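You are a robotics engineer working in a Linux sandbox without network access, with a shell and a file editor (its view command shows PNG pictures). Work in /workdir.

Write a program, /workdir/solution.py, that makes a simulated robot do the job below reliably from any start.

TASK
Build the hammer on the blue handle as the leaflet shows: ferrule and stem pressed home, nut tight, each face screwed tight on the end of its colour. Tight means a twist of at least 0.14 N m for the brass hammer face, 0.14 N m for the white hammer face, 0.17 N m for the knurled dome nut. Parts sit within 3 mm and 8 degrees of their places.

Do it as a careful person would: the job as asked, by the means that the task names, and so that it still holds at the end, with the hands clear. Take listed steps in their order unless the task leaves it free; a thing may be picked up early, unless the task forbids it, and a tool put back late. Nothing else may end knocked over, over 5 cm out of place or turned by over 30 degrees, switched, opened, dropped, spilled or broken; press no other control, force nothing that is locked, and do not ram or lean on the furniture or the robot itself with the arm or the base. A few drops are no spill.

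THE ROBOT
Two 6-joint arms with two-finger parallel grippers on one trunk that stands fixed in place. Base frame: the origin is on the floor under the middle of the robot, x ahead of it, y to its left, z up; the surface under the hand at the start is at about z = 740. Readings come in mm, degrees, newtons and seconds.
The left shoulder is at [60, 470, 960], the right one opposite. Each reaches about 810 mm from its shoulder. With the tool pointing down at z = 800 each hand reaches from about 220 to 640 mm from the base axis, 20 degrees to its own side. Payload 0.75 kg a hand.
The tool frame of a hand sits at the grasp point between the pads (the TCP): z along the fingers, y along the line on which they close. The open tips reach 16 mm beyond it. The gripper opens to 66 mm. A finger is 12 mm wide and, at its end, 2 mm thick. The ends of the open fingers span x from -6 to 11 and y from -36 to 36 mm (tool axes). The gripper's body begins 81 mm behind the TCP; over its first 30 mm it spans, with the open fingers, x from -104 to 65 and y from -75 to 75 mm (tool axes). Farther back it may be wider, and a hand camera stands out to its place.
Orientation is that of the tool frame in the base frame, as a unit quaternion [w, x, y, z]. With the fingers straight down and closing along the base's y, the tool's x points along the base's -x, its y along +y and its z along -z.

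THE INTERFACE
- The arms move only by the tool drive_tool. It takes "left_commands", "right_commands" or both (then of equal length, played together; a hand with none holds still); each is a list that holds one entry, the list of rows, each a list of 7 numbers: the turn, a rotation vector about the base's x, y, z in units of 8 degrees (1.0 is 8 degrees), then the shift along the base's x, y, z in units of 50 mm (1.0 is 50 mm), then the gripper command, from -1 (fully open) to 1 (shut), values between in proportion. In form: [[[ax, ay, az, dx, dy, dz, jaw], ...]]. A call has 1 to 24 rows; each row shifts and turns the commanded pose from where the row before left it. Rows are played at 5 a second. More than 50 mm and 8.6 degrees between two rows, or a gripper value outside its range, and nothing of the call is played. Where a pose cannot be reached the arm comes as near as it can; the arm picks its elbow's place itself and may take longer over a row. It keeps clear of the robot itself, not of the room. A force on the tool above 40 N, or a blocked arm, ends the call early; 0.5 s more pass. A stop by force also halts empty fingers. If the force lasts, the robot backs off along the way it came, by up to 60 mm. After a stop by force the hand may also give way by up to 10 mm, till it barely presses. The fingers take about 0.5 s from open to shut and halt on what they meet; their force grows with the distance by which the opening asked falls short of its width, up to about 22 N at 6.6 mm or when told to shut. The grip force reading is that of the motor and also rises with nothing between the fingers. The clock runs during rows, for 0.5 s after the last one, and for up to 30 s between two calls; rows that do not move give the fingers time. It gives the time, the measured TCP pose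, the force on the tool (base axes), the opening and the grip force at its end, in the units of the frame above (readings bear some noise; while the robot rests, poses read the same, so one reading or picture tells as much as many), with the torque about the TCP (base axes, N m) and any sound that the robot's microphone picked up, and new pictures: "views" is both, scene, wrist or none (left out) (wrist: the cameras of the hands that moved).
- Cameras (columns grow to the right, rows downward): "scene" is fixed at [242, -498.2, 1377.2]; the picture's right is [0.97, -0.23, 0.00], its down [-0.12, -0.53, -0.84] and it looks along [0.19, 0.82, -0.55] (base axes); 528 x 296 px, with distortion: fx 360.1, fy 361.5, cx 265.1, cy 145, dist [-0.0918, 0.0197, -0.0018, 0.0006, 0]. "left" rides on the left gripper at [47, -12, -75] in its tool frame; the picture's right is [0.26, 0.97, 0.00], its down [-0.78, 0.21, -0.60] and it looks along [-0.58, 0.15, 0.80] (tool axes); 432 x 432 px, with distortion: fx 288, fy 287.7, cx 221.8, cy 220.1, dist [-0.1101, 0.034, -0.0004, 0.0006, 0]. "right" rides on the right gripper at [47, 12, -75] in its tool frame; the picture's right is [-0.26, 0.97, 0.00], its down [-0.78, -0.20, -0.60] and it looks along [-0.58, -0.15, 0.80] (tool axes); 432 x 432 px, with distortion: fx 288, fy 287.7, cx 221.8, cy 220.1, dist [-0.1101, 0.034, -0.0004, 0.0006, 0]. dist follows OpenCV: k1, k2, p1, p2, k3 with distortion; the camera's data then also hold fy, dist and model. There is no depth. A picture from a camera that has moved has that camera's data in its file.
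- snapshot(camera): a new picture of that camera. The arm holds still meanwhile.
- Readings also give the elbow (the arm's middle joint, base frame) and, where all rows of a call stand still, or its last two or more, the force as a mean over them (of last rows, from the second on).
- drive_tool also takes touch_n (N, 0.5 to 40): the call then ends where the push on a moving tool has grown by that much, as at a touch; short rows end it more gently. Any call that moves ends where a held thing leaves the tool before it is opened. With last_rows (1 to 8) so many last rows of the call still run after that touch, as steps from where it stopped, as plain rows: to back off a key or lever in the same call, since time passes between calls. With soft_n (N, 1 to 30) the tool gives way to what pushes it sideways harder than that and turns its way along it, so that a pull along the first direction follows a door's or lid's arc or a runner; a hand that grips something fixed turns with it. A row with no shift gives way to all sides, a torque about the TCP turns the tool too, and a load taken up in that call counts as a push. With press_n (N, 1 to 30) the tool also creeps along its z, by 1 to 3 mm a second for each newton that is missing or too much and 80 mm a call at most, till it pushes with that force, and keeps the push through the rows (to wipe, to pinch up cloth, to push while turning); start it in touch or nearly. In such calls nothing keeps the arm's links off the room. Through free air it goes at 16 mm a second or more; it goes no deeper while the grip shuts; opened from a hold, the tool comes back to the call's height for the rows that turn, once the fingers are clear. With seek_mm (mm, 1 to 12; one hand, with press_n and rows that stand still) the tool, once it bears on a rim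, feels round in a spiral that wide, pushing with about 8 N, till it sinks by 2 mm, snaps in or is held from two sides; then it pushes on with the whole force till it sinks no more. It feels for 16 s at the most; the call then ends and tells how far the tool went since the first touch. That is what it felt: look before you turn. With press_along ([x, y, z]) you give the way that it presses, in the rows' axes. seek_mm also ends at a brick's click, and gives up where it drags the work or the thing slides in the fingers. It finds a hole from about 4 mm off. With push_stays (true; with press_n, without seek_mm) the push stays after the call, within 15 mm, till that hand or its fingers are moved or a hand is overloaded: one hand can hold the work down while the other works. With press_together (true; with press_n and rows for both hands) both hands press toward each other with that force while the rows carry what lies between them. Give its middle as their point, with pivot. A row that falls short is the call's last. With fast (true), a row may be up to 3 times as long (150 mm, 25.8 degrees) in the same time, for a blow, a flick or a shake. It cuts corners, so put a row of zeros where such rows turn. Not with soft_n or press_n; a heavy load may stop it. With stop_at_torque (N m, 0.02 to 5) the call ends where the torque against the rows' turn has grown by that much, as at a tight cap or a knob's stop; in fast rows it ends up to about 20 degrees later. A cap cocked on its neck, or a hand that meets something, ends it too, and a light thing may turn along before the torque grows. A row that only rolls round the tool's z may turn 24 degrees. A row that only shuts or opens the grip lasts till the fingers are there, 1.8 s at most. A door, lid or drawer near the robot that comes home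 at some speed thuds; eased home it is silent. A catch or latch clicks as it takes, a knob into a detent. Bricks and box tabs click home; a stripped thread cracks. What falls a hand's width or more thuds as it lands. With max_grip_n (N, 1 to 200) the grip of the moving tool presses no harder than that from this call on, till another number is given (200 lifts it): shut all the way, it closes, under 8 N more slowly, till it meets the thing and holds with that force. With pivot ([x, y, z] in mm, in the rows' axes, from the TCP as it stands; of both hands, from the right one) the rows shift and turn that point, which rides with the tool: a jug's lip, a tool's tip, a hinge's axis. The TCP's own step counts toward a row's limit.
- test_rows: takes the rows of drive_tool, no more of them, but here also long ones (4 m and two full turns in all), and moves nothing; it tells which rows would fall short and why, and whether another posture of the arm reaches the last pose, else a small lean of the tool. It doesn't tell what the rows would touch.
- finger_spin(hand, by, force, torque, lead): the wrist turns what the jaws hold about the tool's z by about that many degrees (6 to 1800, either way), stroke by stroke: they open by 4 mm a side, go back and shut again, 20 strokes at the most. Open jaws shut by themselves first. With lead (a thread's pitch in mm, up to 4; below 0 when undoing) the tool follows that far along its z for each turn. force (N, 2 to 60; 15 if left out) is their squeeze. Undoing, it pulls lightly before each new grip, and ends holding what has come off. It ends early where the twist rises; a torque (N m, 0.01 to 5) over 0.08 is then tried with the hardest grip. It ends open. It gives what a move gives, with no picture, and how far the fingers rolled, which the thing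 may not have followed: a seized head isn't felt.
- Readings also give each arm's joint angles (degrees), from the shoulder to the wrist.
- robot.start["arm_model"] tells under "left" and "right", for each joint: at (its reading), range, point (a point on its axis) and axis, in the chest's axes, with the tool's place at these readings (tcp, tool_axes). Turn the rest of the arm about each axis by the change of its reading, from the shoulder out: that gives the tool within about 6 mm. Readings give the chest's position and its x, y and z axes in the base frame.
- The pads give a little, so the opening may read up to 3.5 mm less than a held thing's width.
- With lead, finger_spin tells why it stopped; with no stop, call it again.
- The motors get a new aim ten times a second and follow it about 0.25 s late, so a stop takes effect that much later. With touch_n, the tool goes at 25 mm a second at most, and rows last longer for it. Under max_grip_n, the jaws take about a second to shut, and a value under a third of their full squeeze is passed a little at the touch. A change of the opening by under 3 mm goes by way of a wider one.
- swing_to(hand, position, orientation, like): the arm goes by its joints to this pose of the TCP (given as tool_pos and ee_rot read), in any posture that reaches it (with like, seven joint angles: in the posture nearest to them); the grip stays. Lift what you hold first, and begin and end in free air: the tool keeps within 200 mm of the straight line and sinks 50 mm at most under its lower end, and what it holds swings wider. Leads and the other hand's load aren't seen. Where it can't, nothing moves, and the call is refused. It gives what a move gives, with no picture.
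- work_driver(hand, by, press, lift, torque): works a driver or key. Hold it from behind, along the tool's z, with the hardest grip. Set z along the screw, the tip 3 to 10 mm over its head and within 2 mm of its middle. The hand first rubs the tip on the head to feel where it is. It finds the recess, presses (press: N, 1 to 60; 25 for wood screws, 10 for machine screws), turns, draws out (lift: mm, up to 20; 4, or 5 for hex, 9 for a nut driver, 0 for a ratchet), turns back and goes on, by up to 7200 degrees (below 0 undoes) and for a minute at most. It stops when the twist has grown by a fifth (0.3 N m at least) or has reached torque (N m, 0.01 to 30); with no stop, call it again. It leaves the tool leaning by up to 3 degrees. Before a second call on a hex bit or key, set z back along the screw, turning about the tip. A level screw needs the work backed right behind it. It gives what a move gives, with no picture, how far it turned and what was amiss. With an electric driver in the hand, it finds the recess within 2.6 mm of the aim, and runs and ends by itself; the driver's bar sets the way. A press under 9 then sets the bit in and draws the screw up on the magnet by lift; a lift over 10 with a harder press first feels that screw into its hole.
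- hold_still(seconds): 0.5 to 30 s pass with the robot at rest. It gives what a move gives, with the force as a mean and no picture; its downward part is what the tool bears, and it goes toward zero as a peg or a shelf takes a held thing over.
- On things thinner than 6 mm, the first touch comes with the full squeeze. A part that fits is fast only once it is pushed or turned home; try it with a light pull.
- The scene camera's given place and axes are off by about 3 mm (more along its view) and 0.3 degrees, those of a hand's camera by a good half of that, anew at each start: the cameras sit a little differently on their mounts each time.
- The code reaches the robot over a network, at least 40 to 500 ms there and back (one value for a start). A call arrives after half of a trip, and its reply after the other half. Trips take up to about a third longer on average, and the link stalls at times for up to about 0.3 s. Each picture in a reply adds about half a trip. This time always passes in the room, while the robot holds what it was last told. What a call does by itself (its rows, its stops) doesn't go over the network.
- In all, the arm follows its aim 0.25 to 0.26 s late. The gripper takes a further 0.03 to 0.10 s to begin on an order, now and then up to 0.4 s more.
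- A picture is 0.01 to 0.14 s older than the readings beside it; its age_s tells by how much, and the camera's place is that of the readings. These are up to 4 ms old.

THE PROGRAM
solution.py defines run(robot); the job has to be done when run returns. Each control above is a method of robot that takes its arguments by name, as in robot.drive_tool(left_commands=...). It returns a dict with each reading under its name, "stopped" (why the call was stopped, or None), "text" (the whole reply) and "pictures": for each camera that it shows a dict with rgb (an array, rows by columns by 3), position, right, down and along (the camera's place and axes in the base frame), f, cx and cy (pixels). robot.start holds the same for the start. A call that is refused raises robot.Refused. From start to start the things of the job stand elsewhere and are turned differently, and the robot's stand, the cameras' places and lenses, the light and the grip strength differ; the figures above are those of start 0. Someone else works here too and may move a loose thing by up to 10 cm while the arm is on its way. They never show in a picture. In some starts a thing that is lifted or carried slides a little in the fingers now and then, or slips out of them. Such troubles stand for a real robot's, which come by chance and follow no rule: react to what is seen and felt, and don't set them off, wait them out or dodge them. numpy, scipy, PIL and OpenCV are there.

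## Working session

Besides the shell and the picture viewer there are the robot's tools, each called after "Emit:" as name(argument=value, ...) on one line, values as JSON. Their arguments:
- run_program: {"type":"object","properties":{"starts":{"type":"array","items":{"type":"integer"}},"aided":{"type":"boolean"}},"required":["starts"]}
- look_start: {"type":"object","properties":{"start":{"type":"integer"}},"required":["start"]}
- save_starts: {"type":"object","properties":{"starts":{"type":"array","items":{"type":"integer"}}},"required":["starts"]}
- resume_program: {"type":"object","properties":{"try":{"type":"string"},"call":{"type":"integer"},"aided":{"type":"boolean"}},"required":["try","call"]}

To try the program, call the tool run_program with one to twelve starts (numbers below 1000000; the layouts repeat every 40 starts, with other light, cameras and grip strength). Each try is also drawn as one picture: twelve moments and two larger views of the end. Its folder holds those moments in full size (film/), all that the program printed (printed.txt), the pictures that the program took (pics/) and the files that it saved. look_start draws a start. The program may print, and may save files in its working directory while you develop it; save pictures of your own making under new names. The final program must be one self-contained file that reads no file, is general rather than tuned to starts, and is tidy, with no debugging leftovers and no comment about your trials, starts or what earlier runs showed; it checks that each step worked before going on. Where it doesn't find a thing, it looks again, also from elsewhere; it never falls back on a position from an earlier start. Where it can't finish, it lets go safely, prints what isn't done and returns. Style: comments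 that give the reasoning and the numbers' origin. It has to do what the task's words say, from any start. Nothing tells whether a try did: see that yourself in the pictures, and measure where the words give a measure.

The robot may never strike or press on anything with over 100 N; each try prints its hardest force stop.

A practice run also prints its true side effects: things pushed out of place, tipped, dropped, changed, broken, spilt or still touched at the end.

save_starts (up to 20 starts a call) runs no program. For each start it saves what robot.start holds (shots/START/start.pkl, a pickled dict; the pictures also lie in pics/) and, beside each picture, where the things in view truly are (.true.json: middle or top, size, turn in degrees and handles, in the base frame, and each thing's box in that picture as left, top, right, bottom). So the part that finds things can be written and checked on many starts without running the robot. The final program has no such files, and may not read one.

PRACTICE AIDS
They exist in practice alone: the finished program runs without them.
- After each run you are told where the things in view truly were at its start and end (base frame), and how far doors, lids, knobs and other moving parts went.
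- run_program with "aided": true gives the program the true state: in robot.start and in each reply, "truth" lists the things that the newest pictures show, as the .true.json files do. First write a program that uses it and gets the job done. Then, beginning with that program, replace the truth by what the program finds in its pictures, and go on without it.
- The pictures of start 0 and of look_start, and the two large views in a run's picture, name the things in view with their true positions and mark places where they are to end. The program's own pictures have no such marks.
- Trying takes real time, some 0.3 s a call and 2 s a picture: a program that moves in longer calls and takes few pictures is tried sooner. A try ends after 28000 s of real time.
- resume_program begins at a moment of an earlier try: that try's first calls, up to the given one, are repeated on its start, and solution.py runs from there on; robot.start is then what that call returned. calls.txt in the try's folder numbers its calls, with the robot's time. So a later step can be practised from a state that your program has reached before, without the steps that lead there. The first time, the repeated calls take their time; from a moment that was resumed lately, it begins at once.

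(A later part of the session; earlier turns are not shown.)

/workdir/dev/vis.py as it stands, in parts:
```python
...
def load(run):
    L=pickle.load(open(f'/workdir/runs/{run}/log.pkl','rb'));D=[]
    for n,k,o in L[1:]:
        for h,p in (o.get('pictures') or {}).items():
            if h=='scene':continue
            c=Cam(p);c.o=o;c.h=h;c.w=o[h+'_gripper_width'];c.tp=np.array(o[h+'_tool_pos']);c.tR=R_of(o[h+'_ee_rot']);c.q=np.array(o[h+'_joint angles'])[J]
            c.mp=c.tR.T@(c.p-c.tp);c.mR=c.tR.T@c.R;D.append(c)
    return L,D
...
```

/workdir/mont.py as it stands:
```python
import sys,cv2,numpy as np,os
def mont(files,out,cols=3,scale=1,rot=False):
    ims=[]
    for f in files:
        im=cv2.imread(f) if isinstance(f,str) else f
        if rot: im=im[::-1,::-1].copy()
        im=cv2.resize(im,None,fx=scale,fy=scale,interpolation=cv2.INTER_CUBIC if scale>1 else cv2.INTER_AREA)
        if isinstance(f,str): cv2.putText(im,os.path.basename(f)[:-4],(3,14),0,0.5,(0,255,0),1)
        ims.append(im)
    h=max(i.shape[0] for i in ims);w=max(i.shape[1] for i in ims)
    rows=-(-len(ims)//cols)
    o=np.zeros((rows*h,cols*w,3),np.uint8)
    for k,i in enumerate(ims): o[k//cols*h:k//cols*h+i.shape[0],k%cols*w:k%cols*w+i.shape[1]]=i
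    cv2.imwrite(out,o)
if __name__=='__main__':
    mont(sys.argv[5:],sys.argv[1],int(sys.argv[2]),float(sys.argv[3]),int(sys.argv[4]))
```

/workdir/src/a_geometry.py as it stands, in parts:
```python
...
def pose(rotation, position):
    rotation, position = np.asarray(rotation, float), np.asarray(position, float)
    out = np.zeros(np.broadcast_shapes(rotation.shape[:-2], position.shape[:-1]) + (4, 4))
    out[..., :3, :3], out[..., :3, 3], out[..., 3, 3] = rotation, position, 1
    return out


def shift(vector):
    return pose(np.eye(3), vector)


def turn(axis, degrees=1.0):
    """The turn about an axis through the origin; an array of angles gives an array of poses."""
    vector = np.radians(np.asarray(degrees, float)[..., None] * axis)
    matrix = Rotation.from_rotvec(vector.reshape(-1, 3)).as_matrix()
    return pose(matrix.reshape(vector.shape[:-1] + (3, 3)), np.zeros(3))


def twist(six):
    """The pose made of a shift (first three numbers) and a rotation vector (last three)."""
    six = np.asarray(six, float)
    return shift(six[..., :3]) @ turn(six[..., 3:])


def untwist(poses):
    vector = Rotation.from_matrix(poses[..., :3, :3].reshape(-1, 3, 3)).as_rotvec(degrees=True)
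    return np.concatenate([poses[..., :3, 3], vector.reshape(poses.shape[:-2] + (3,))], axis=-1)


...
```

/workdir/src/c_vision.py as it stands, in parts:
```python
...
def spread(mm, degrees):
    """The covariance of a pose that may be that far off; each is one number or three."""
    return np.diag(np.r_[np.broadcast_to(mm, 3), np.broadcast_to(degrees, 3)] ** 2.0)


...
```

```bash
cd /workdir && cat src/c_vision.py && cat dev/kin.py
```

```text
# -------------------------------------------------------------------------------------- vision

class View:
    """One picture, the pose of its camera, and the solids that may stand in the way."""

    def __init__(self, picture):
        self.rgb = np.asarray(picture["rgb"])
        self.focal = np.array([picture["f"], picture.get("fy", picture["f"])])
        self.centre = np.array([picture["cx"], picture["cy"]])
        self.distortion = np.array(picture.get("dist", np.zeros(5)), float)
        self.pose = frame(picture["position"], picture["along"], picture["right"])
        self.size = np.array(self.rgb.shape[1::-1])
        self.screens = []

    @property
    def eye(self):
        return self.pose[:3, 3]

    def pixels(self, local):
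        """Pixels of points in the camera's frame; far outside the picture for those behind it."""
        x, y = np.moveaxis(local[..., :2] / np.maximum(local[..., 2:], 1e-3), -1, 0).clip(-3, 3)
        k1, k2, p1, p2, k3 = self.distortion
        r2 = np.minimum(x * x + y * y, 1.6)
        gain = 1 + r2 * (k1 + r2 * (k2 + r2 * k3))
        return self.centre + self.focal * np.stack([x * gain + 2 * p1 * x * y + p2 * (r2 + 2 * x * x),
                                                    y * gain + 2 * p2 * x * y + p1 * (r2 + 2 * y * y)], axis=-1)

    def project(self, points):
        return self.pixels((points - self.eye) @ self.pose[:3, :3])

    def rays(self, pixels):
        matrix = np.r_[np.c_[np.diag(self.focal), self.centre], [Z]]
        flat = cv2.undistortPoints(pixels.reshape(-1, 1, 2).astype(float), matrix, self.distortion)[:, 0]
        return unit(np.c_[flat, np.ones(len(flat))] @ self.pose[:3, :3].T).reshape(pixels.shape[:-1] + (3,))

    def sees(self, points, screens=()):
        pixels = self.project(points)
        seen = np.all((pixels > 4) & (pixels < self.size - 5), axis=-1)
        for solid in (*self.screens, *screens):
            seen[seen] = ~solid.hides(self.eye, points[seen], 0.8)
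        return seen

    def normals(self, points, directions):
        along = unit(self.project(points + 0.1 * directions) - self.project(points))
        return np.stack([-along[..., 1], along[..., 0]], axis=-1)

    @cached_property
    def light(self):
        """The picture with its gamma undone: only there does blur leave an edge in its place."""
        return ((self.rgb / 255.0) ** 2.2).astype(np.float32)

    @cached_property
    def channels(self):
        """Log brightness and log colour ratios, whose steps do not depend on light or colour cast."""
        red, green, blue = np.moveaxis(np.log(cv2.GaussianBlur(self.rgb.astype(np.float32), (0, 0), 0.7) + 12), 2, 0)
        return {BRIGHTER: (red + green) / 2, BLUER: 2 * (blue - red),
                GREENER: 3 * green - 1.5 * (red + blue), REDDER: red - blue}

    def edges(self, pixels, normals, channels, reach):
        """How far along each normal the best edge within reach lies, and its strength (0 to 1)."""
        offset, strength = np.zeros(len(pixels)), np.zeros(len(pixels))
        for channel in np.unique(channels):
            these = channels == channel
            at, normal, span, rough, sure = pixels[these], normals[these], reach, 0.0, 1.0
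            if channel != ANY:
                step = profile_steps(self.channels[channel], at, normal, reach)[0][..., 0]
                rough, sure = best_peak(step, step / 0.1, reach)
                at, span = at + normal * rough[:, None], 2
            step, level = profile_steps(self.light, at, normal, span)
            step = norm(step, axis=2)
            # Grain grows with the root of the light; 0.08 is some five times what it gives.
            fine, clear = best_peak(step, step / (np.sqrt(level.mean(axis=2)) + 0.05) / 0.08, span)
            offset[these], strength[these] = rough + fine, np.sqrt(sure * clear) if channel != ANY else clear
        return offset, strength


def sample(image, pixels):
    """The picture's values at a two-dimensional array of pixels."""
    pixels = pixels.astype(np.float32)
    values = cv2.remap(image, pixels[..., 0], pixels[..., 1], cv2.INTER_LINEAR, borderMode=cv2.BORDER_REPLICATE)
    return np.atleast_3d(values)


def profile_steps(image, pixels, normals, reach):
    """The change per pixel and the level along each normal, at half pixels, over 3 pixels' width."""
    line_pixels = pixels[:, None] + np.arange(-reach - 1, reach + 1.1, 0.5)[:, None] * normals[:, None]
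    aside = np.stack([-normals[:, 1], normals[:, 0]], axis=1)[:, None]
    profile = sum(sample(image, line_pixels + k * aside) for k in (-1, 0, 1)) / 3
    return profile[:, 2:] - profile[:, :-2], profile[:, 1:-1]


def best_peak(step, strength, reach):
    places = np.arange(-reach, reach + 0.1, 0.5)
    before, here, after = step[:, :-2], step[:, 1:-1], step[:, 2:]
    strength = np.where((here >= before) & (here > after), strength[:, 1:-1].clip(0, 2), 0)
    pick = np.arange(len(step)), (strength * np.exp(-(places / reach) ** 2)).argmax(axis=1)
    bend = np.minimum(before[pick] - 2 * here[pick] + after[pick], -1e-9)
    return places[pick[1]] + (0.25 * (before[pick] - after[pick]) / bend).clip(-1, 1), strength[pick].clip(0, 1)


class Fit:
    """Moves a shape till its outline lies on the edges in the views.

    The move is a twist about the pivot, whose covariance is known beforehand. After the fit,
    pose is the shape's, move the twist, information what the pictures alone say about it,
    count the number of outline points in sight, and support the share of them on an edge.
    """
    NOISE = 0.5  # px; twice the scatter of single edge points, as neighbours share their errors

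    def __init__(self, shape, start, views, covariance, reaches, pivot=None, screens=()):
        pivot = start if pivot is None else pivot
        prior = inv(covariance)
        self.move, self.pose = np.zeros(6), start
        for reach in reaches:
            moved_pivot = pivot @ shift(self.move[:3])
            slopes, offsets, strengths = joined([self.measure(shape, v, moved_pivot, reach, screens) for v in views])
            step, scale = np.zeros(6), max(reach / 4, 0.5)
            for _ in range(4):
                miss = offsets - slopes @ step
                weights = strengths / (1 + (miss / scale) ** 2) / max(self.NOISE, scale) ** 2
                self.information = slopes.T @ (slopes * weights[:, None])
                step = np.linalg.solve(self.information + prior, slopes.T @ (weights * offsets) - prior @ self.move)
            self.move = np.r_[self.move[:3] + step[:3], untwist(turn(step[3:]) @ turn(self.move[3:]))[3:]]
            self.pose = pivot @ twist(self.move) @ inv(pivot) @ start
        self.count = len(offsets)
        self.support = np.sum(strengths * np.exp(-(offsets - slopes @ step) ** 2 / 2)) / max(self.count, 1)
        self.covariance = inv(self.information + prior)

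    def measure(self, shape, view, pivot, reach, screens):
        """For each outline point in sight: its pixel shift per unit of twist, and the edge near it."""
        points, directions, channels = shape.outline(apply(inv(self.pose), view.eye))
        points, directions = apply(self.pose, points), directions @ self.pose[:3, :3].T
        seen = view.sees(points, screens)
        if not seen.any():
            return np.zeros((0, 6)), np.zeros(0), np.zeros(0)
        points = points[seen]
        pixels, normals = view.project(points), view.normals(points, directions[seen])
        nudged = apply(pivot @ NUDGES @ inv(pivot), points)
        slopes = np.sum((view.project(nudged) - pixels) * normals, axis=2).T / NUDGE
        return (slopes, *view.edges(pixels, normals, channels[seen], reach))


NUDGE = 0.01
NUDGES = twist(NUDGE * np.eye(6))


def spread(mm, degrees):
    """The covariance of a pose that may be that far off; each is one number or three."""
    return np.diag(np.r_[np.broadcast_to(mm, 3), np.broadcast_to(degrees, 3)] ** 2.0)


def best_camera(view, cameras, blur):
    """Of many poses of the camera, the one from which the bench's outline best matches the picture."""
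    slopes = np.zeros((len(view.channels) + 1, *(view.size[::-1] + 2), 2), np.float32)
    for channel, image in view.channels.items():
        slope = np.dstack([cv2.Sobel(image, -1, 1, 0), cv2.Sobel(image, -1, 0, 1)]) / 8
        size = norm(slope, axis=2, keepdims=True)
        slopes[channel, 1:-1, 1:-1] = cv2.GaussianBlur(slope * size / (size ** 2 + 0.01), (0, 0), blur)
    points, directions, channels = Bench.outline(cameras[:, :3, 3].mean(axis=0))
    scores = []
    for some in np.array_split(inv(cameras), len(cameras) // 1000 + 1):
        pixels = view.pixels(apply(some, points))
        along = unit(view.pixels(apply(some, points + directions)) - pixels)
        u, v = np.moveaxis(np.clip(np.rint(pixels).astype(int) + 1, 0, view.size + 1), -1, 0)
        slope = slopes[channels, v, u]
        scores.append(np.sum(slope[..., 1] * along[..., 0] - slope[..., 0] * along[..., 1], axis=1))
    return cameras[np.concatenate(scores).argmax()]


def find_bench(view, table_height):
    """The bench's pose in the frame of the view's camera pose, with the fit that proves it."""
    middle, camera = np.array([450.0, 0.0, 0.0]), view.pose
    # First all that the arms can reach, then the neighbourhood of the best match.
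    for span, step, blur in (((250, 350, 30), (12, 12, 5), 3), ((12, 12, 5), (3, 3, 1), 1.5)):
        places = middle + grid(*[np.arange(-a, a + 1, b) for a, b in zip(span, step)])
        benches = shift(places * (1, 1, 0) + Z * (table_height - TABLE_Z)) @ turn(Z, places[:, 2])
        bench = camera @ inv(best_camera(view, inv(benches) @ camera, blur))
        middle = untwist(bench)[[0, 1, 5]]
    return Fit(Bench, bench, [view], spread((10, 10, 3), (0.3, 0.3, 2)), (4, 3, 2))
import numpy as np, cv2, pickle
from scipy.spatial.transform import Rotation as Rot
np.set_printoptions(precision=2,suppress=True,linewidth=200)
def R_of(q): return Rot.from_quat([q[1],q[2],q[3],q[0]]).as_matrix()
def rv(v): return Rot.from_rotvec(np.radians(v)).as_matrix()
def vr(R): return np.degrees(Rot.from_matrix(R).as_rotvec())
def rz(a): return rv([0,0,a])
def ry(a): return rv([0,a,0])
def rx(a): return rv([a,0,0])
DOWN=np.array([[-1,0,0],[0,1,0],[0,0,-1.]])
J=[0,1,3,4,5,6]
SH={'left':np.array([60,470,960.]),'right':np.array([60,-470,960.])}
class Model:
    def __init__(s,m):
        s.at=np.array(m['at'])[J];s.pt=np.array(m['point'])[J]+[0,0,960];s.ax=np.array(m['axis'])[J];s.ax/=np.linalg.norm(s.ax,axis=1)[:,None]
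        s.tcp=np.array(m['tcp'])+[0,0,960];s.R=Rot.from_matrix(np.array(m['tool_axes']).T).as_matrix();s.range=np.array(m['range'])[J]
    def fk(s,q,full=False):
        R=np.eye(3);t=np.zeros(3);P=[];A=[]
        for i in range(6):
            P.append(R@s.pt[i]+t);A.append(R@s.ax[i])
            r=rv(s.ax[i]*(q[i]-s.at[i]));t=t+R@(s.pt[i]-r@s.pt[i]);R=R@r
        if full: return R@s.tcp+t,R@s.R,np.array(P),np.array(A)
        return R@s.tcp+t,R@s.R
    def ik(s,p,R,q):
        q=np.array(q,float)
        for it in range(60):
            p0,R0,P,A=s.fk(q,True)
            e=np.r_[p-p0,vr(R@R0.T)*3]
            if np.linalg.norm(e)<1e-4:break
            Jm=np.vstack([np.radians(np.cross(A,p0-P)).T,A.T*3])
            d=np.linalg.solve(Jm.T@Jm+1e-3*np.eye(6),Jm.T@e)
            q=np.clip(q+d*min(1,15/abs(d).max()),s.range[:,0],s.range[:,1]);q[2]=max(q[2],14)
        return q,np.linalg.norm(e)
class Log:
    def __init__(s,robot): s.r=robot;s.start=robot.start;s.Refused=robot.Refused;s.log=[('start',{},robot.start)];s.last=robot.start
    def __getattr__(s,n):
        def f(**k):
            o=getattr(s.r,n)(**k);s.log.append((n,k,o))
            if 'left_tool_pos' in o: s.last=o
            return o
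        return f
    def save(s): pickle.dump(s.log,open('log.pkl','wb'))
def ori(h,p,tilt,yaw=0,roll=0):
    d=np.array(p)-SH[h]
    return rz(np.degrees(np.arctan2(d[1],d[0]))+yaw)@ry(-tilt)@DOWN@rz(roll)
class A0:
    def __init__(s,rob,h):
        s.rob=rob;s.h=h;s.m=Model(rob.start['arm_model'][h]);s.cp,s.cR=s.p,s.R;s.jaw=-1
    p=property(lambda s:np.array(s.rob.last[s.h+'_tool_pos']))
    R=property(lambda s:R_of(s.rob.last[s.h+'_ee_rot']))
    q=property(lambda s:np.array(s.rob.last[s.h+'_joint angles'])[J])
    def go(s,p,R,step=40,still=1,**k):
        d=np.array(p)-s.cp; w=vr(R@s.cR.T)
        n=int(max(np.linalg.norm(d)/step,np.linalg.norm(w)/8))+1
        rows=[[*map(float,w/n/8),*map(float,d/n/50),s.jaw]]*n+[[0,0,0,0,0,0,s.jaw]]*still
        while len(rows)>24:
            s.rob.drive_tool(**{s.h+'_commands':[rows[:20]]});rows=rows[20:]
        o=s.rob.drive_tool(**{s.h+'_commands':[rows]},**k);s.cp=np.array(p,float);s.cR=R
        return o
def extra(o):
    return [l for l in o['text'].split('\n') if not l.startswith(('left_','right_','chest','time_s','left joints','right joints'))]
def jgo(a,q,**k):
    rob=a.rob
    q0=getattr(a,'qc',a.q); q=np.array(q,float); n=int(max(abs(q-q0)/[4,4,4,5,5,6]))+1
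    rows=[]
    for i in range(1,n+1):
        p,R=a.m.fk(q0+(q-q0)*i/n); d=p-a.cp; w=vr(R@a.cR.T); m=int(max(np.linalg.norm(d)/48,np.linalg.norm(w)/8.3))+1
        rows+=[[*map(float,w/m/8),*map(float,d/m/50),a.jaw]]*m; a.cp,a.cR=p,R
    rows+=[[0,0,0,0,0,0,a.jaw]]*4
    while len(rows)>24:
        o=rob.drive_tool(**{a.h+'_commands':[rows[:20]]});rows=rows[20:]
        if o['stopped']: print(extra(o))
    o=rob.drive_tool(**{a.h+'_commands':[rows]},**k);a.qc=q
    if o['stopped'] or abs(q-a.q).max()>7: print(extra(o),q-a.q)
def pgo(a,p,R,**k):
    q,e=a.m.ik(np.array(p,float),R,getattr(a,'qc',a.q))
    if e>0.1: print('ik',p,e,q)
    jgo(a,q,**k)
def zx(z,x):
    z=np.array(z,float);z/=np.linalg.norm(z);x=np.array(x,float);x-=z*(x@z);x/=np.linalg.norm(x);return np.c_[x,np.cross(z,x),z]
```

View /workdir/start0/pics/000_scene.png

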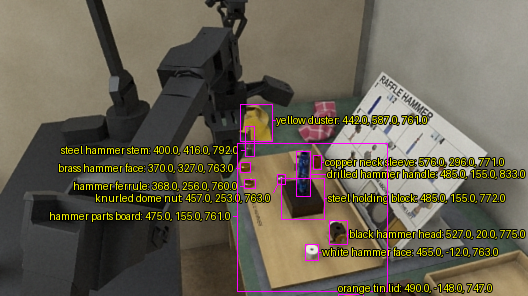

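```bash
cd /workdir && rm -f dev/cal.pkl && ls runs/003_start0 runs/003_start0/pics runs/007_start0 start0/pics shots/0 shots/0/pics && cat dev/em.py dev/vis.py && python3 -c "
import pickle
s=pickle.load(open('shots/0/start.pkl','rb'))
print(s.keys())
print(s['arm_model'])
print({k:v for k,v in s['pictures']['left'].items() if k!='rgb'})
print(s['text'])
" && cat shots/0/pics/000_scene.true.json | head -c 3000
```

```text
runs/003_start0:
calls.txt
film
film.png
pics
printed.txt
solution.py

runs/003_start0/pics:
000_left.json
000_left.png
000_right.json
000_right.png
000_scene.json
000_scene.png
002_right.json
002_right.png
003_right.json
003_right.png
004_right.json
004_right.png
005_right.json
005_right.png
007_right.json
007_right.png
008_right.json
008_right.png
009_right.json
009_right.png
010_right.json
010_right.png
012_right.json
012_right.png
013_right.json
013_right.png
013_scene.json
013_scene.png
014_left.json
014_left.png
015_left.json
015_left.png
016_left.json
016_left.png
018_left.json
018_left.png
019_left.json
019_left.png
020_left.json
020_left.png
021_left.json
021_left.png
023_left.json
023_left.png
024_left.json
024_left.png
025_left.json
025_left.png
027_left.json
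027_left.png
028_left.json
028_left.png
029_left.json
029_left.png
031_left.json
031_left.png
032_left.json
032_left.png
032_scene.json
032_scene.png

runs/007_start0:
calls.txt
film
film.png
log.pkl
pics
printed.txt
solution.py

shots/0:
pics
start.pkl

shots/0/pics:
000_left.json
000_left.png
000_left.true.json
000_right.json
000_right.png
000_right.true.json
000_scene.json
000_scene.png
000_scene.true.json

start0/pics:
000_left.json
000_left.png
000_right.json
000_right.png
000_scene.json
000_scene.png
from scene import *
g,out=pickle.load(open('cal2.pkl','rb'))
def info(c,H):
    v,n,m=c.obs;X=static(g,c.Tp-H)[0][v,0]+H;tR=c.TR@c.mR.T;tp=c.Tp-tR@c.mp
    def res(x):
        R=rv(x[3:])@tR;return ((c.pix((X-tp-x[:3]-R@c.mp)@(R@c.mR))-m)*n).sum(1)
    r=res(np.zeros(6));Jm=np.array([(res(e*1e-3)-r)/1e-3 for e in np.eye(6)]).T;w=1/(1+(r/.4)**2)
    return Jm.T@(Jm*w[:,None])/0.5**2,tp,tR
DATA={}
for run,(H,D) in out.items():
    L=pickle.load(open(f'../runs/{run}/log.pkl','rb'))
    for h in('left','right'):
        m=Model(L[0][2]['arm_model'][h]);rows=[];qp=None
        for c in [c for c in D if c.h==h]:
            sg=np.zeros(6) if qp is None else np.clip((c.q-qp)/2,-1,1);qp=c.q
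            I,tp,tR=info(c,H)
            if np.linalg.norm(tp-c.tp)>18 or c.sd[:3].max()>3:continue
            p,R,P,A=m.fk(c.q,True);Jm=np.vstack([np.radians(np.cross(A,p-P)).T,A.T])
            tw=lambda ax,o:np.vstack([np.radians(np.cross(ax,p-o)).T,ax.T]);tr=lambda ax:np.vstack([ax.T,0*ax.T])
            coms=[(1,0.8,(P[1]+P[2])/2),(2,0.7,(P[2]+P[4])/2),(5,0.9,P[4]+R@[-10,0,100])]
            tau=np.array([sum(mm*np.cross(x-P[j],[0,0,-9.8e-3])@A[j] for k,mm,x in coms if k>=j) for j in range(6)])
            F=dict(off=Jm,wrot=tw(np.eye(3),p),wtr=tr(np.eye(3)),brot=tw(np.eye(3),P[1]),trot=tw(R.T,p),ttr=tr(R.T),sag=(Jm*tau)[:,1:5],back=Jm*sg,gb=(Jm*np.tanh(tau/0.05))[:,3:],sin=Jm*np.sin(np.radians(c.q)),cos=Jm*np.cos(np.radians(c.q)),gain=Jm*np.radians(c.q-m.at),offr=Jm*np.r_[0,0,0,1,1,1][:,None])
            rows.append((F,np.r_[tp-c.tp,vr(tR@c.tR.T)],I,c,tau,sg))
        DATA[run,h]=rows
def fit(names,camref=False,show=False):
    o=[]
    for k,rows in DATA.items():
        W=[np.linalg.cholesky(np.linalg.inv(np.linalg.inv(r[2])+np.diag([.5,.5,.5,.1,.1,.1])**2)).T for r in rows]
        mp=np.mean([r[3].mp0 for r in rows],0)
        Fs=[np.hstack([r[0][n] for n in names]) for r in rows];ys=[r[1]-(np.r_[r[3].tR@(r[3].mp0-mp),0,0,0] if camref else 0) for r in rows]
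        A=np.vstack([w@f for w,f in zip(W,Fs)]);y=np.concatenate([w@v for w,v in zip(W,ys)])
        x=np.linalg.solve(A.T@A+0.02*np.eye(A.shape[1]),A.T@y);o.append(np.sqrt(((A@x-y)**2).sum()/(len(y)-len(x))))
        if show: print(k,x,'res',np.std([v-f@x for f,v,r in zip(Fs,ys,rows) if r[3].sd[:3].max()<1.3],0))
    print(names,camref,np.array(o))
if __name__=='__main__':
  for cr in(False,True):
    for n in[['off'],['wrot','wtr'],['off','wrot','wtr'],['off','wrot','wtr','trot','ttr']]:fit(n,cr)
  B=['off','wrot','wtr','trot','ttr']
  for e in[['sag'],['back'],['gb'],['gain'],['sin','cos'],['offr'],['brot'],['sag','back'],['sag','back','gb'],['sag','back','gb','gain']]:fit(B+e)
  fit(B+['sag','back','gb'],True)
from kin import *
from scipy.optimize import least_squares
class Cam:
    def __init__(s,pic):
        s.f=np.array([pic['f'],pic['fy']]);s.c=np.array([pic['cx'],pic['cy']]);s.d=np.array(pic['dist'])
        s.R=Rot.from_matrix(np.c_[pic['right'],pic['down'],pic['along']]).as_matrix();s.p=np.array(pic['position'],float);s.rgb=pic['rgb']
    def pix(s,C):
        z=np.maximum(C[...,2],1e-3);x=C[...,0]/z;y=C[...,1]/z;r2=np.minimum(x*x+y*y,1.6);k1,k2,p1,p2,k3=s.d
        g=1+k1*r2+k2*r2*r2
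        return np.stack([x*g+2*p1*x*y+p2*(r2+2*x*x),y*g+p1*(r2+2*y*y)+2*p2*x*y],-1)*s.f+s.c
    def proj(s,X): return s.pix((np.asarray(X,float)-s.p)@s.R)
def load(run):
    L=pickle.load(open(f'/workdir/runs/{run}/log.pkl','rb'));D=[]
    for n,k,o in L[1:]:
        for h,p in (o.get('pictures') or {}).items():
            if h=='scene':continue
            c=Cam(p);c.o=o;c.h=h;c.w=o[h+'_gripper_width'];c.tp=np.array(o[h+'_tool_pos']);c.tR=R_of(o[h+'_ee_rot']);c.q=np.array(o[h+'_joint angles'])[J]
            c.mp=c.tR.T@(c.p-c.tp);c.mR=c.tR.T@c.R;D.append(c)
    return L,D
def lin(rgb): return ((rgb/255.)**2.2).astype(np.float32)
def edges(img,uv,n,half,pol=None,width=1):
    s=np.arange(-half-1,half+1.01,0.5);t=np.c_[-n[:,1],n[:,0]]
    P=0
    for k in range(-width,width+1):
        m=(uv[:,None]+k*t[:,None]+s[None,:,None]*n[:,None]).astype(np.float32)
        P=P+cv2.remap(img,m[...,0],m[...,1],cv2.INTER_LINEAR,borderMode=cv2.BORDER_REPLICATE)
    P=np.atleast_3d(P/(2*width+1))
    G=(P[:,2:]-P[:,:-2]);s=s[1:-1]
    g=np.linalg.norm(G,axis=2)
    if pol is not None:
        g=np.where((G.sum(2)*pol[:,None])<0,0,g)
    rel=g/(np.sqrt(P[:,1:-1].mean(2))+0.05)
    pk=(g[:,1:-1]>=g[:,:-2])&(g[:,1:-1]>g[:,2:])
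    sc=np.where(pk,np.minimum(rel[:,1:-1],0.15),0)*np.exp(-0.5*(s[1:-1]/half)**2)
    i=sc.argmax(1)+1;r=np.arange(len(uv))
    a,b,c=g[r,i-1],g[r,i],g[r,i+1]
    d=s[i]+0.25*(a-c)/np.minimum(a-2*b+c,-1e-9)
    return d,np.where(pk[r,i-1],rel[r,i],0)
def seg(a,b,n,m=0.08):
    t=np.linspace(m,1-m,n)[:,None];a=np.array(a,float);b=np.array(b,float)
    return np.stack([a+(b-a)*t,a+(b-a)*t+(b-a)/np.linalg.norm(b-a)*0.2],1)
def normals(uv2):
    t=uv2[:,1]-uv2[:,0];t/=np.linalg.norm(t,axis=1)[:,None]+1e-12
    return np.c_[-t[:,1],t[:,0]]
def inside(uv,m=5): return (uv>m).all(-1)&(uv<431-m).all(-1)
dict_keys(['stopped', 'text', 'time_s', 'left_tool_pos', 'left_ee_rot', 'left_ft_force', 'left_torque', 'left_gripper_width', 'left_grasp_force', 'left_joint angles', 'left_elbow', 'right_tool_pos', 'right_ee_rot', 'right_ft_force', 'right_torque', 'right_gripper_width', 'right_grasp_force', 'right_joint angles', 'right_elbow', 'chest position', 'chest axes', 'pictures', 'arm_model'])
{'left': {'at': [16.92, -7.65, 0.0, 85.77, -0.09, 102.98, 16.85], 'range': [[-175.0, 175.0], [-104.0, 70.0], [0.0, 0.0], [2.0, 178.0], [-175.0, 175.0], [-105.0, 126.0], [-175.0, 175.0]], 'point': [[60.0, 470.0, -48.0], [60.0, 470.0, 0.0], [60.0, 470.0, 0.0], [78.2, 464.4, 305.3], [265.5, 407.5, 346.4], [359.1, 379.0, 367.0], [357.2, 379.7, 262.3]], 'axis': [[0.0, 0.0, -1.0], [0.291, 0.9567, 0.0], [0.0, 0.0, 0.0], [0.291, 0.9567, 0.0], [-0.9362, 0.2848, -0.206], [0.2907, 0.9568, 0.0015], [0.0178, -0.007, 0.9998]], 'slides': [False, False, False, False, False, False, False], 'tcp': [355.6, 380.4, 167.3], 'tool_axes': [[-0.9999, 0.0001, 0.017], [0.0002, 1.0, 0.007], [-0.017, 0.007, -0.9998]]}, 'right': {'at': [64.21, 39.14, 0.0, 37.17, 0.08, 105.09, 63.68], 'range': [[-175.0, 175.0], [-104.0, 70.0], [0.0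, 0.0], [2.0, 178.0], [-175.0, 175.0], [-105.0, 126.0], [-175.0, 175.0]], 'point': [[60.0, -470.0, -48.1], [60.0, -470.0, 0.0], [60.0, -470.0, 0.0], [162.5, -257.9, 195.1], [247.0, -83.0, 242.5], [289.3, 4.5, 266.1], [288.1, 2.3, 161.4]], 'axis': [[0.0, 0.0, 1.0], [-0.9004, 0.4351, 0.0], [0.0, 0.0, 0.0], [-0.9004, 0.4351, 0.0], [0.4228, 0.8748, 0.2367], [-0.9005, 0.4348, 0.0013], [-0.0118, -0.0213, -0.9997]], 'slides': [False, False, False, False, False, False, False], 'tcp': [287.0, 0.2, 66.4], 'tool_axes': [[-0.9999, -0.0087, 0.0112], [-0.0089, 0.9997, -0.0212], [-0.011, -0.0213, -0.9997]]}}
{'position': array([ 309.1,  368.7, 1203.1]), 'right': array([-0.2558,  0.9667,  0.0105]), 'down': array([0.7861, 0.2017, 0.5842]), 'along': array([ 0.5626,  0.1577, -0.8116]), 'f': 288.0, 'cx': 221.8, 'cy': 220.1, 'fy': 287.7, 'dist': array([-0.1101,  0.034 , -0.0004,  0.0006,  0.    ]), 'model': 'radial', 'age_s': 0.046}
time_s: 0.0
left_tool_pos: [355.6, 380.7, 1127.2]
left_ee_rot: [-0.009, 0.0, 1.0, 0.003]
left_ft_force: [0.1, 1.0, 0.7]
left_torque: [0.0, 0.01, -0.01]
left_gripper_width: 66.1
left_grasp_force: 0.1
left_joint angles: [16.9, -7.7, 0.0, 85.8, -0.1, 103.0, 16.8]
left_elbow: [78.0, 464.0, 1265.0]
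right_tool_pos: [286.8, 0.5, 1026.4]
right_ee_rot: [-0.005, -0.004, 1.0, -0.011]
right_ft_force: [-0.3, -0.6, -0.6]
right_torque: [0.03, 0.03, -0.01]
right_gripper_width: 66.1
right_grasp_force: 0.0
right_joint angles: [64.2, 39.1, 0.0, 37.2, 0.1, 105.1, 63.7]
right_elbow: [163.2, -258.1, 1155.1]
chest position: [0.2, -0.0, 959.9]
chest axes: [[1.0, 0.0004, 0.0], [-0.0004, 1.0, 0.0], [0.0, 0.0, 1.0]]
{"time_s": 0.0, "things": [{"name": "copper neck sleeve", "centre": [576.0, 296.0, 771.0], "size": [22.0, 22.0, 34.0], "yaw": -90.0, "tilt": 0, "foot_top_z": [754.0, 788.0], "box": [313, 155, 321, 169]}, {"name": "black hammer head", "centre": [527.0, 20.0, 775.0], "size": [26.0, 28.0, 64.0], "yaw": 107.0, "tilt": 90, "foot_top_z": [762.0, 788.0], "box": [329, 220, 347, 244]}, {"name": "hammer ferrule", "centre": [368.0, 256.0, 760.0], "size": [28.0, 28.0, 12.0], "yaw": 151.0, "tilt": 0, "foot_top_z": [754.0, 766.0], "box": [244, 179, 255, 188]}, {"name": "steel hammer stem", "centre": [400.0, 416.0, 792.0], "size": [27.0, 27.0, 104.0], "yaw": 1.0, "tilt": 0, "foot_top_z": [740.0, 844.0], "box": [245, 126, 254, 156]}, {"name": "knurled dome nut", "centre": [457.0, 253.0, 763.0], "size": [24.0, 24.0, 18.0], "yaw": -106.0, "tilt": 0, "foot_top_z": [754.0, 772.0], "box": [277, 174, 285, 184]}, {"name": "brass hammer face", "centre": [370.0, 327.0, 763.0], "size": [28.0, 28.0, 18.0], "yaw": 31.0, "tilt": 0, "foot_top_z": [754.0, 772.0], "box": [240, 162, 250, 172]}, {"name": "white hammer face", "centre": [455.0, -12.0, 763.0], "size": [28.0, 28.0, 18.0], "yaw": -172.0, "tilt": 0, "foot_top_z": [754.0, 772.0], "box": [305, 244, 318, 260]}, {"name": "drilled hammer handle", "centre": [485.0, 155.0, 833.0], "size": [30.0, 30.0, 147.0], "yaw": -90.0, "tilt": 0, "foot_top_z": [760.0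, 907.0], "box": [296, 151, 310, 196]}, {"name": "orange tin lid", "centre": [400.0, -148.0, 747.0], "size": [52.0, 52.0, 14.0], "yaw": -90.0, "tilt": 0, "foot_top_z": [740.0, 753.0]}, {"name": "steel holding block", "centre": [485.0, 155.0, 772.0], "size": [100.0, 80.0, 36.0], "yaw": -90.0, "tilt": 0, "foot_top_z": [754.0, 790.0], "box": [281, 178, 324, 219]}, {"name": "hammer parts board", "centre": [475.0, 155.0, 761.0], "size": [460.0, 250.0, 38.0], "yaw": -90.0, "tilt": 0, "foot_top_z": [742.0, 780.0], "box": [237, 143, 387, 291]}, {"name": "orange tin lid", "centre": [490.0, -148.0, 747.0], "size": [52.0, 52.0, 14.0], "yaw": -90.0, "tilt": 0, "foot_top_z": [740.0, 753.0], "box": [338, 294, 363, 304]}, {"name": "small wax tin", "centre": [400.0, -235.0, 758.0], "size": [47.0, 47.0, 36.0], "yaw": -90.0, "tilt": 0, "foot_top_z": [740.0, 776.0]}, {"name": "polish bottle", "centre": [400.0, -315.0, 783.0], "size": [34.0, 34.0, 87.0], "yaw": -90.0, "tilt": 0, "foot_top_z": [740.0, 827.0]}, {"name": "yellow duster", "centre": [442.0, 587.0, 761.0], "corners": [[410.0, 502.0, 741.0], [488.0, 479.0, 741.0], [464.0, 673.0, 758.0], [391.0, 676.0, 743.0]], "top_z": 800.0, "own_corners": [[488.0, 479.0, 741.0], [482.0, 558.0, 741.0], [391.0, 676.0, 743.0], [440.0, 496.0, 750.0]], "lies_open": 0.19, "box": [240, 104, 272, 141]}]}
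```

```bash
cd /workdir && rm -f v/*.png; python3 mont.py v/a.png 4 1 0 runs/003_start0/pics/00[3-9]_right.png runs/003_start0/pics/01[02]_right.png runs/003_start0/pics/01[569]_left.png runs/003_start0/pics/02[04589]_left.png
```

```text
(no output)
```

View /workdir/v/a.png

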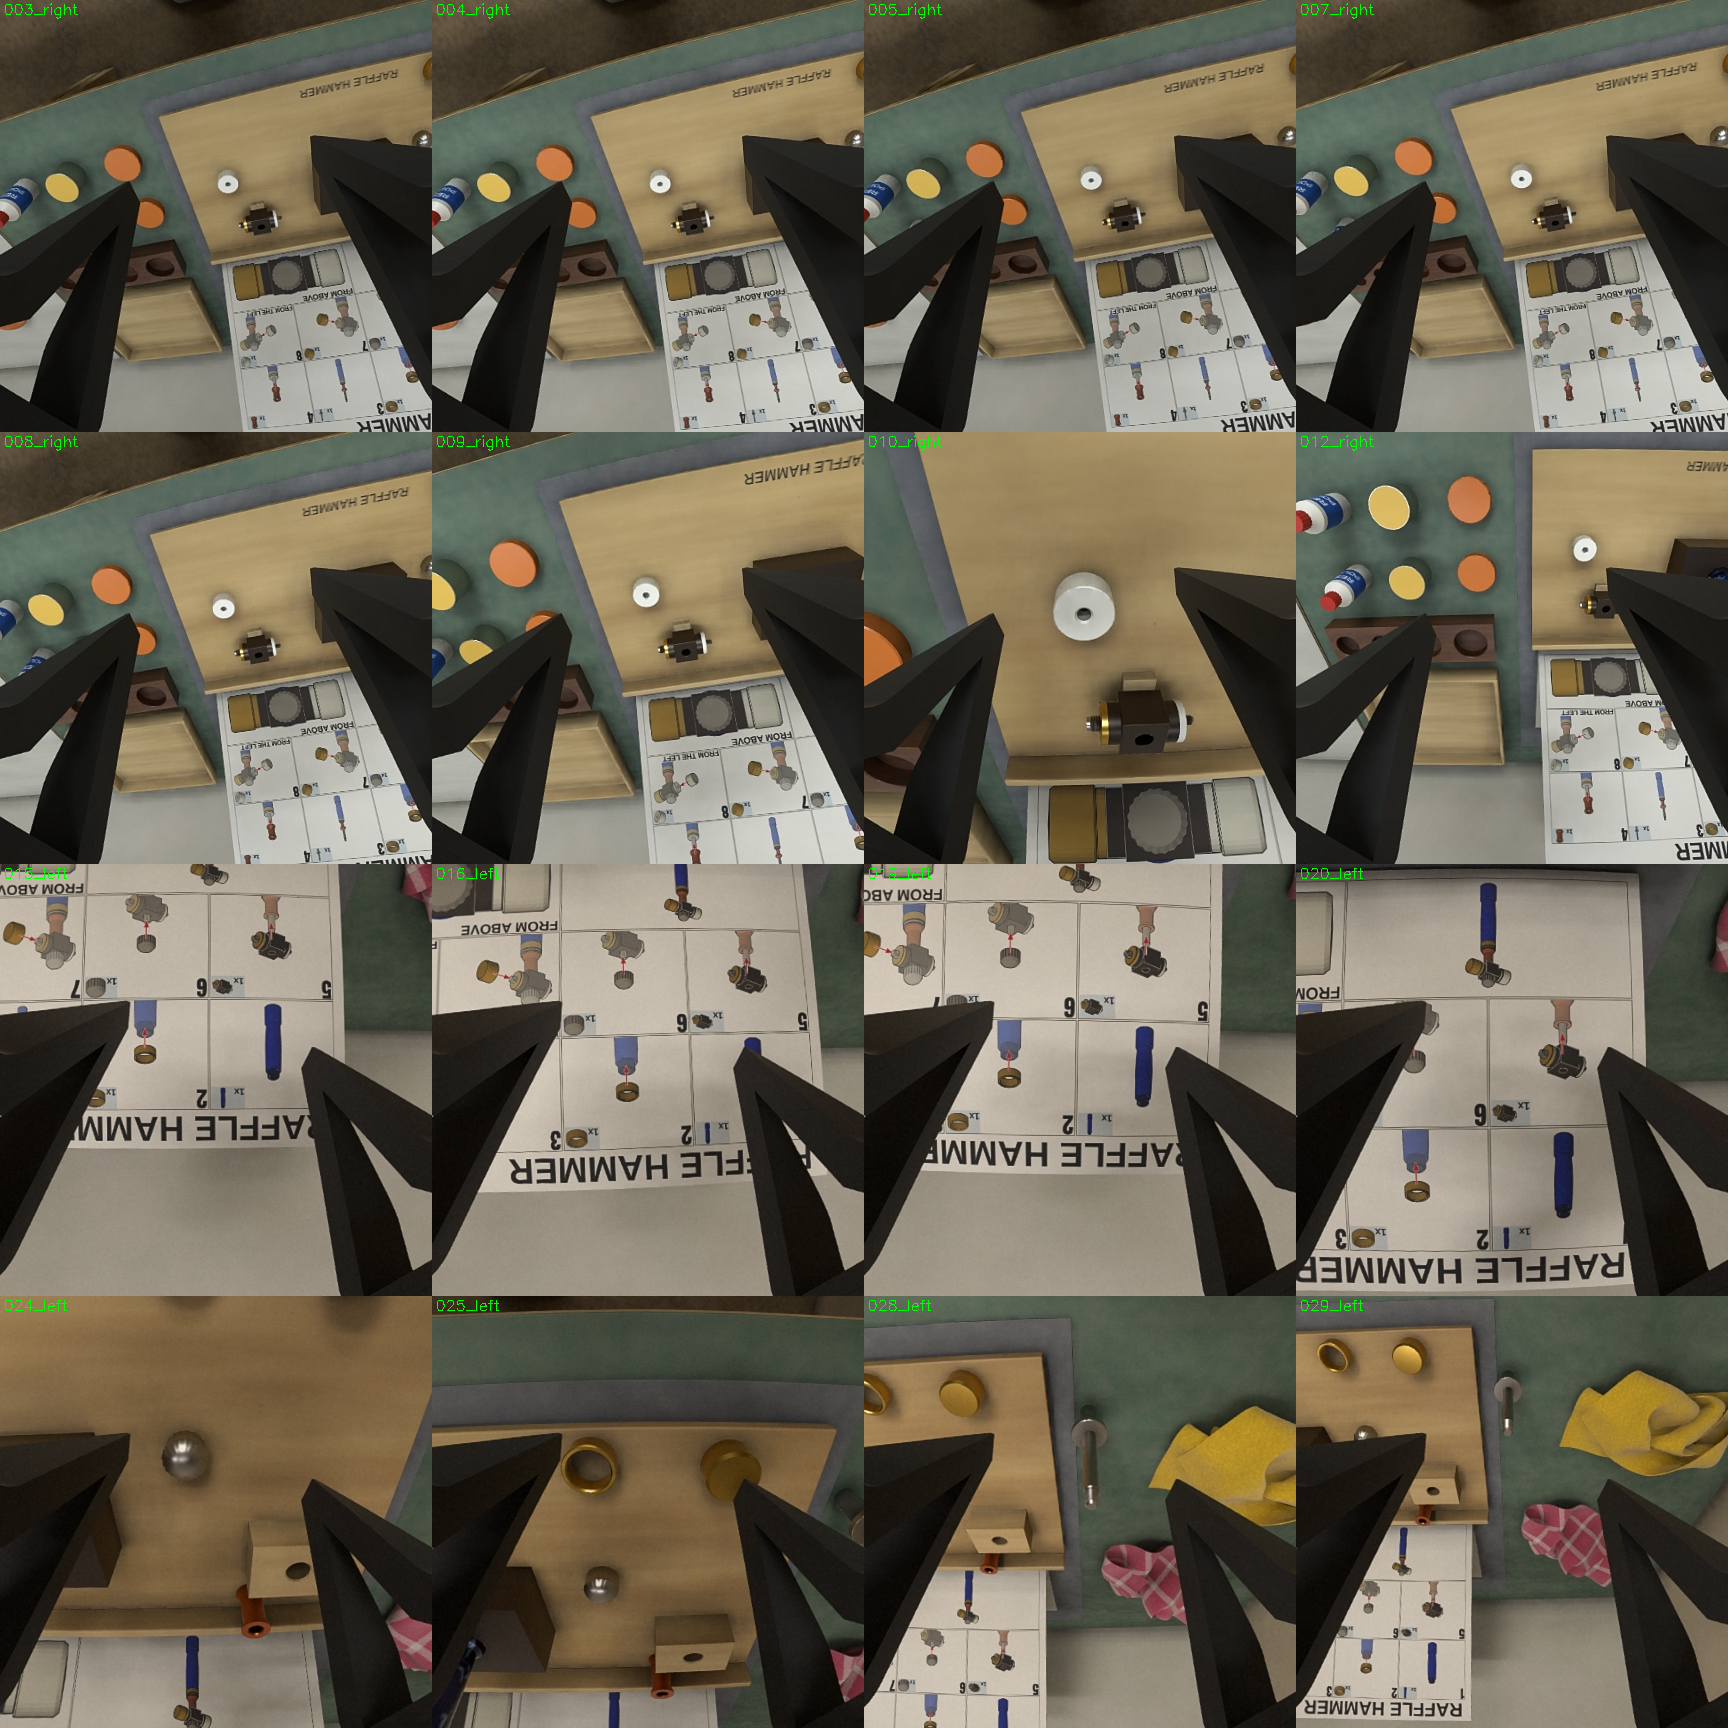

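```bash
cd /workdir && python3 -c "
import pickle
L=pickle.load(open('runs/007_start0/log.pkl','rb'))
import collections
print(collections.Counter(l[0] for l in L))
o=L[5][2]
print({k:v for k,v in o.items() if k not in('pictures','truth','text')})
print(o['text'])
for l in L:
    if l[0]!='drive_tool' and l[0]!='start': print(l[0],l[1],l[2]['text'])
L=pickle.load(open('runs/006_start2/log.pkl','rb'))
print(collections.Counter(l[0] for l in L))
for l in L:
    if l[0]=='snapshot': print(l[2].keys(),l[2]['text']);break
"; cat dev/e3.py; cat runs/007_start0/printed.txt | head -70
```

```text
Counter({'drive_tool': 20, 'start': 1})
{'stopped': None, 'time_s': 17.3, 'left_tool_pos': [399.1, 102.7, 998.3], 'left_ee_rot': [-0.002, 0.002, 1.0, 0.007], 'left_ft_force': [-4.6, 6.2, -1.5], 'left_mean force': [-5.42, 6.33, -1.61], 'left_torque': [0.03, 0.09, -0.11], 'left_gripper_width': 66.1, 'left_grasp_force': 0.1, 'left_joint angles': [47.4, 30.3, 0.0, 58.0, -0.4, 92.5, 47.2], 'left_elbow': [197.0, 321.1, 1189.0], 'right_tool_pos': [469.8, -69.3, 1035.1], 'right_ee_rot': [-0.271, 0.703, -0.438, -0.491], 'right_ft_force': [-1.6, 0.7, -3.0], 'right_mean force': [11.11, 5.81, -0.69], 'right_torque': [-0.07, -0.12, -0.1], 'right_gripper_width': 66.1, 'right_grasp_force': 0.1, 'right_joint angles': [25.5, 45.3, 0.0, 48.4, 67.9, 92.1, -91.8], 'right_elbow': [290.1, -359.9, 1129.1], "right joints allow a turn about the tool's z of": [260.0, -80.0], 'chest position': [0.2, -0.0, 959.9], 'chest axes': [[1.0, 0.0, 0.0], [0.0, 1.0, 0.0], [0.0, 0.0, 1.0]]}
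time_s: 17.3
left_tool_pos: [399.1, 102.7, 998.3]
left_ee_rot: [-0.002, 0.002, 1.0, 0.007]
left_ft_force: [-4.6, 6.2, -1.5]
left_mean force: [-5.42, 6.33, -1.61]
left_torque: [0.03, 0.09, -0.11]
left_gripper_width: 66.1
left_grasp_force: 0.1
left_joint angles: [47.4, 30.3, 0.0, 58.0, -0.4, 92.5, 47.2]
left_elbow: [197.0, 321.1, 1189.0]
right_tool_pos: [469.8, -69.3, 1035.1]
right_ee_rot: [-0.271, 0.703, -0.438, -0.491]
right_ft_force: [-1.6, 0.7, -3.0]
right_mean force: [11.11, 5.81, -0.69]
right_torque: [-0.07, -0.12, -0.1]
right_gripper_width: 66.1
right_grasp_force: 0.1
right_joint angles: [25.5, 45.3, 0.0, 48.4, 67.9, 92.1, -91.8]
right_elbow: [290.1, -359.9, 1129.1]
right joints allow a turn about the tool's z of: [260.0, -80.0]
chest position: [0.2, -0.0, 959.9]
chest axes: [[1.0, 0.0, 0.0], [0.0, 1.0, 0.0], [0.0, 0.0, 1.0]]
Counter({'drive_tool': 46, 'start': 1})
def run(robot):
    rob=Log(robot)
    try: main(rob)
    finally: rob.save()
def main(rob):
    L=A0(rob,'left');R=A0(rob,'right')
    jgo(R,[20,0,100,0,50,0])
    pgo(L,[400,100,1000],DOWN)
    for v in [[0.5,1,-2],[-0.5,1,-1],[-0.5,1,-0.45]]: pgo(R,[470,-70,1045],zx(v,[0,0,-1]))
    print(R.q)
    for r in [-150,-105,-60,-15,30,75,120]:
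        q=L.qc.copy();q[5]=r+5;L.jaw=0.15 if r>0 else -1;jgo(L,q)
        jgo(R,R.qc,views='wrist')
[ 25.5  45.3  48.4  67.9  92.1 -91.8]
```

```bash
cd /workdir && cat > src/d_linkage.py <<'EOF'
# ---------------------------------------------------------------------------------- kinematics
# Both arms are alike. The link sizes are those of robot.start["arm_model"]; the angles here all
# count counter-clockwise about the link's own z or y, and poses are taken from the shoulder.

UPPER_ARM, FOREARM, WRIST_TO_TCP = np.array([60.0, 0.0, 300.0]), 300.0, 199.7
# The joints' ranges less a margin. The elbow stays short of straight (11), the wrist's bend away
# from 0, where its two rolls swap, and the upper arm does not lean back into the robot's stand.
JOINT_LOW = np.array([-100.0, -14.0, 28.0, -168.0, 14.0, -168.0])
JOINT_HIGH = np.array([100.0, 104.0, 160.0, 168.0, 119.0, 168.0])


def links(joints):
    """The poses of upper arm, forearm and tool."""
    a = np.moveaxis(np.asarray(joints, float), -1, 0)
    upper = turn(Z, a[0]) @ turn(Y, a[1])
    fore = upper @ shift(UPPER_ARM) @ turn(Y, a[2]) @ turn(Z, a[3])
    return upper, fore, fore @ shift(FOREARM * Z) @ turn(Y, a[4]) @ turn(Z, a[5]) @ shift(WRIST_TO_TCP * Z)


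def joints_for(tool):
    """The angles that give this pose with the elbow up; beyond reach the elbow comes out straight."""
    wrist = tool[..., :3, 3] - WRIST_TO_TCP * tool[..., :3, 2]
    length, crank = norm(UPPER_ARM), np.arctan2(UPPER_ARM[0], UPPER_ARM[2])
    bend = np.arccos(np.clip((norm(wrist, axis=-1) ** 2 - length ** 2 - FOREARM ** 2) / (2 * length * FOREARM), -1, 1))
    lean = (np.arctan2(norm(wrist[..., :2], axis=-1), wrist[..., 2])
            - np.arctan2(FOREARM * np.sin(bend), length + FOREARM * np.cos(bend)))
    arm = np.degrees([np.arctan2(wrist[..., 1], wrist[..., 0]), lean - crank, bend + crank])
    rest = turn(Y, -arm[1] - arm[2]) @ turn(Z, -arm[0]) @ tool
    hand = np.degrees([np.arctan2(rest[..., 1, 2], rest[..., 0, 2]), np.arccos(np.clip(rest[..., 2, 2], -1, 1)),
                       np.arctan2(rest[..., 2, 1], -rest[..., 2, 0])])
    return np.moveaxis(np.r_[arm, hand], 0, -1)


def leeway(joints):
    """How far the joint nearest to its limit is from it."""
    return np.minimum(joints - JOINT_LOW, JOINT_HIGH - joints).min(axis=-1)


class Calibration:
    """Where an arm's tool truly is in the bench frame, learnt from its camera's sightings of the bench.

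    The error has 18 parts: a twist of the shoulder, a zero for each joint and a twist of the tool.
    """
    PRIOR = np.diag(np.r_[15, 15, 15, 0.7, 0.7, 2, 1, 1, 1, 4, 4, 4, 1.5, 1.5, 2.5, 0.3, 0.3, 0.3] ** -2.0)
    REST = spread(0.4, 0.08)  # what those parts leave unexplained

    def __init__(self, shoulder):
        self.shoulder = shoulder
        self.error, self.covariance = np.zeros(18), inv(self.PRIOR)
        self.sightings = []

    def links(self, joints, error=None):
        error = self.error if error is None else error
        root = self.shoulder @ twist(error[..., :6])
        upper, fore, tool = links(joints + error[..., 6:12])
        return root @ upper, root @ fore, root @ tool @ twist(error[..., 12:])

    def tool(self, joints, error=None):
        return self.links(joints, error)[2]

    def joints(self, tool):
        root = self.shoulder @ twist(self.error[:6])
        return joints_for(inv(root) @ tool @ inv(twist(self.error[12:]))) - self.error[6:12]

    def slopes(self, joints):
        """The tool's twist, in its own frame, per unit of each part of the error."""
        nudged = self.tool(joints[..., None, :], self.error + NUDGE * np.eye(18))
        return np.swapaxes(untwist(inv(self.tool(joints))[..., None, :, :] @ nudged), -1, -2) / NUDGE

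    def doubt(self, joints):
        """The covariance of the tool's pose."""
        slopes = self.slopes(joints)
        return slopes @ self.covariance @ slopes.T + self.REST

    def add(self, joints, tool, information):
        """Takes in one sighting. One that disagrees with the others loses its weight."""
        self.sightings.append((joints, tool, np.linalg.solve(np.eye(6) + information @ self.REST, information)))
        joints, tools, information = map(np.array, zip(*self.sightings))
        for tolerance in (1e4, 100, 15, 15):
            miss, slopes = untwist(inv(self.tool(joints)) @ tools), self.slopes(joints)
            surprise = np.einsum("ni,nij,nj->n", miss, information, miss)
            weighted = information @ slopes / (1 + surprise / tolerance)[:, None, None]
            self.covariance = inv(np.einsum("nij,nik->jk", slopes, weighted) + self.PRIOR)
            self.error = self.error + self.covariance @ (np.einsum("ni,nij->j", miss, weighted) - self.PRIOR @ self.error)
EOF
python3 - <<'EOF'
import pickle,glob,numpy as np
for f in sorted(glob.glob('/workdir/shots/*/start.pkl'))[:6]:
    s=pickle.load(open(f,'rb'))
    print(s['arm_model']['left']['range'][1],s['arm_model']['left']['point'][1],s['chest position'],s['left_tool_pos'],s['right_tool_pos'],s['right_joint angles'])
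EOF
```

```text
[-104.0, 70.0] [60.0, 470.0, 0.0] [0.2, -0.0, 959.9] [355.6, 380.7, 1127.2] [286.8, 0.5, 1026.4] [64.2, 39.1, 0.0, 37.2, 0.1, 105.1, 63.7]
[-104.0, 70.0] [60.0, 470.0, 0.0] [-0.2, 0.0, 960.1] [303.0, 183.7, 1110.5] [340.8, -88.3, 1027.3] [53.6, 24.6, 0.0, 61.8, 0.1, 95.0, 53.2]
[-104.0, 70.0] [60.0, 470.0, 0.0] [-0.1, -0.1, 960.1] [313.9, 278.3, 1146.8] [287.3, -11.6, 1026.7] [63.6, 35.2, 0.0, 44.2, 0.1, 102.0, 63.1]
[-104.0, 70.0] [60.0, 470.0, 0.0] [0.0, -0.0, 960.0] [342.5, 240.4, 1095.2] [348.7, -47.8, 1026.6] [55.6, 35.1, 0.0, 44.4, 0.1, 101.9, 55.2]
[-104.0, 70.0] [60.0, 470.0, 0.0] [0.2, -0.2, 959.9] [289.1, 205.2, 1131.8] [282.7, -54.7, 1075.8] [61.7, 25.8, 0.0, 50.4, 0.2, 104.9, 61.2]
[-104.0, 70.0] [60.0, 470.0, 0.0] [0.0, -0.1, 959.8] [433.4, 370.5, 1059.2] [344.1, -73.3, 1026.5] [54.4, 28.2, 0.0, 56.1, 0.1, 97.2, 53.9]
```

```bash
cd /workdir && sed -i 's/JOINT_HIGH = np.array(\[100.0, 104.0/JOINT_HIGH = np.array([100.0, 68.0/' src/d_linkage.py && rm -f v/*.png && python3 - <<'EOF'
import sys; sys.path.insert(0,'dev')
from mont import mont
import glob
f=sorted(glob.glob('runs/005_start0/film/*'))
print(f)
mont(f[-2:],'v/a.png',2,1,0)
EOF
```

```text
['runs/005_start0/film/00_0s.png', 'runs/005_start0/film/01_20s.png', 'runs/005_start0/film/02_34s.png', 'runs/005_start0/film/03_54s.png', 'runs/005_start0/film/04_73s.png', 'runs/005_start0/film/05_88s.png', 'runs/005_start0/film/06_106s.png', 'runs/005_start0/film/07_122s.png', 'runs/005_start0/film/08_148s.png', 'runs/005_start0/film/09_175s.png', 'runs/005_start0/film/10_196s.png', 'runs/005_start0/film/11_229s.png']
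```

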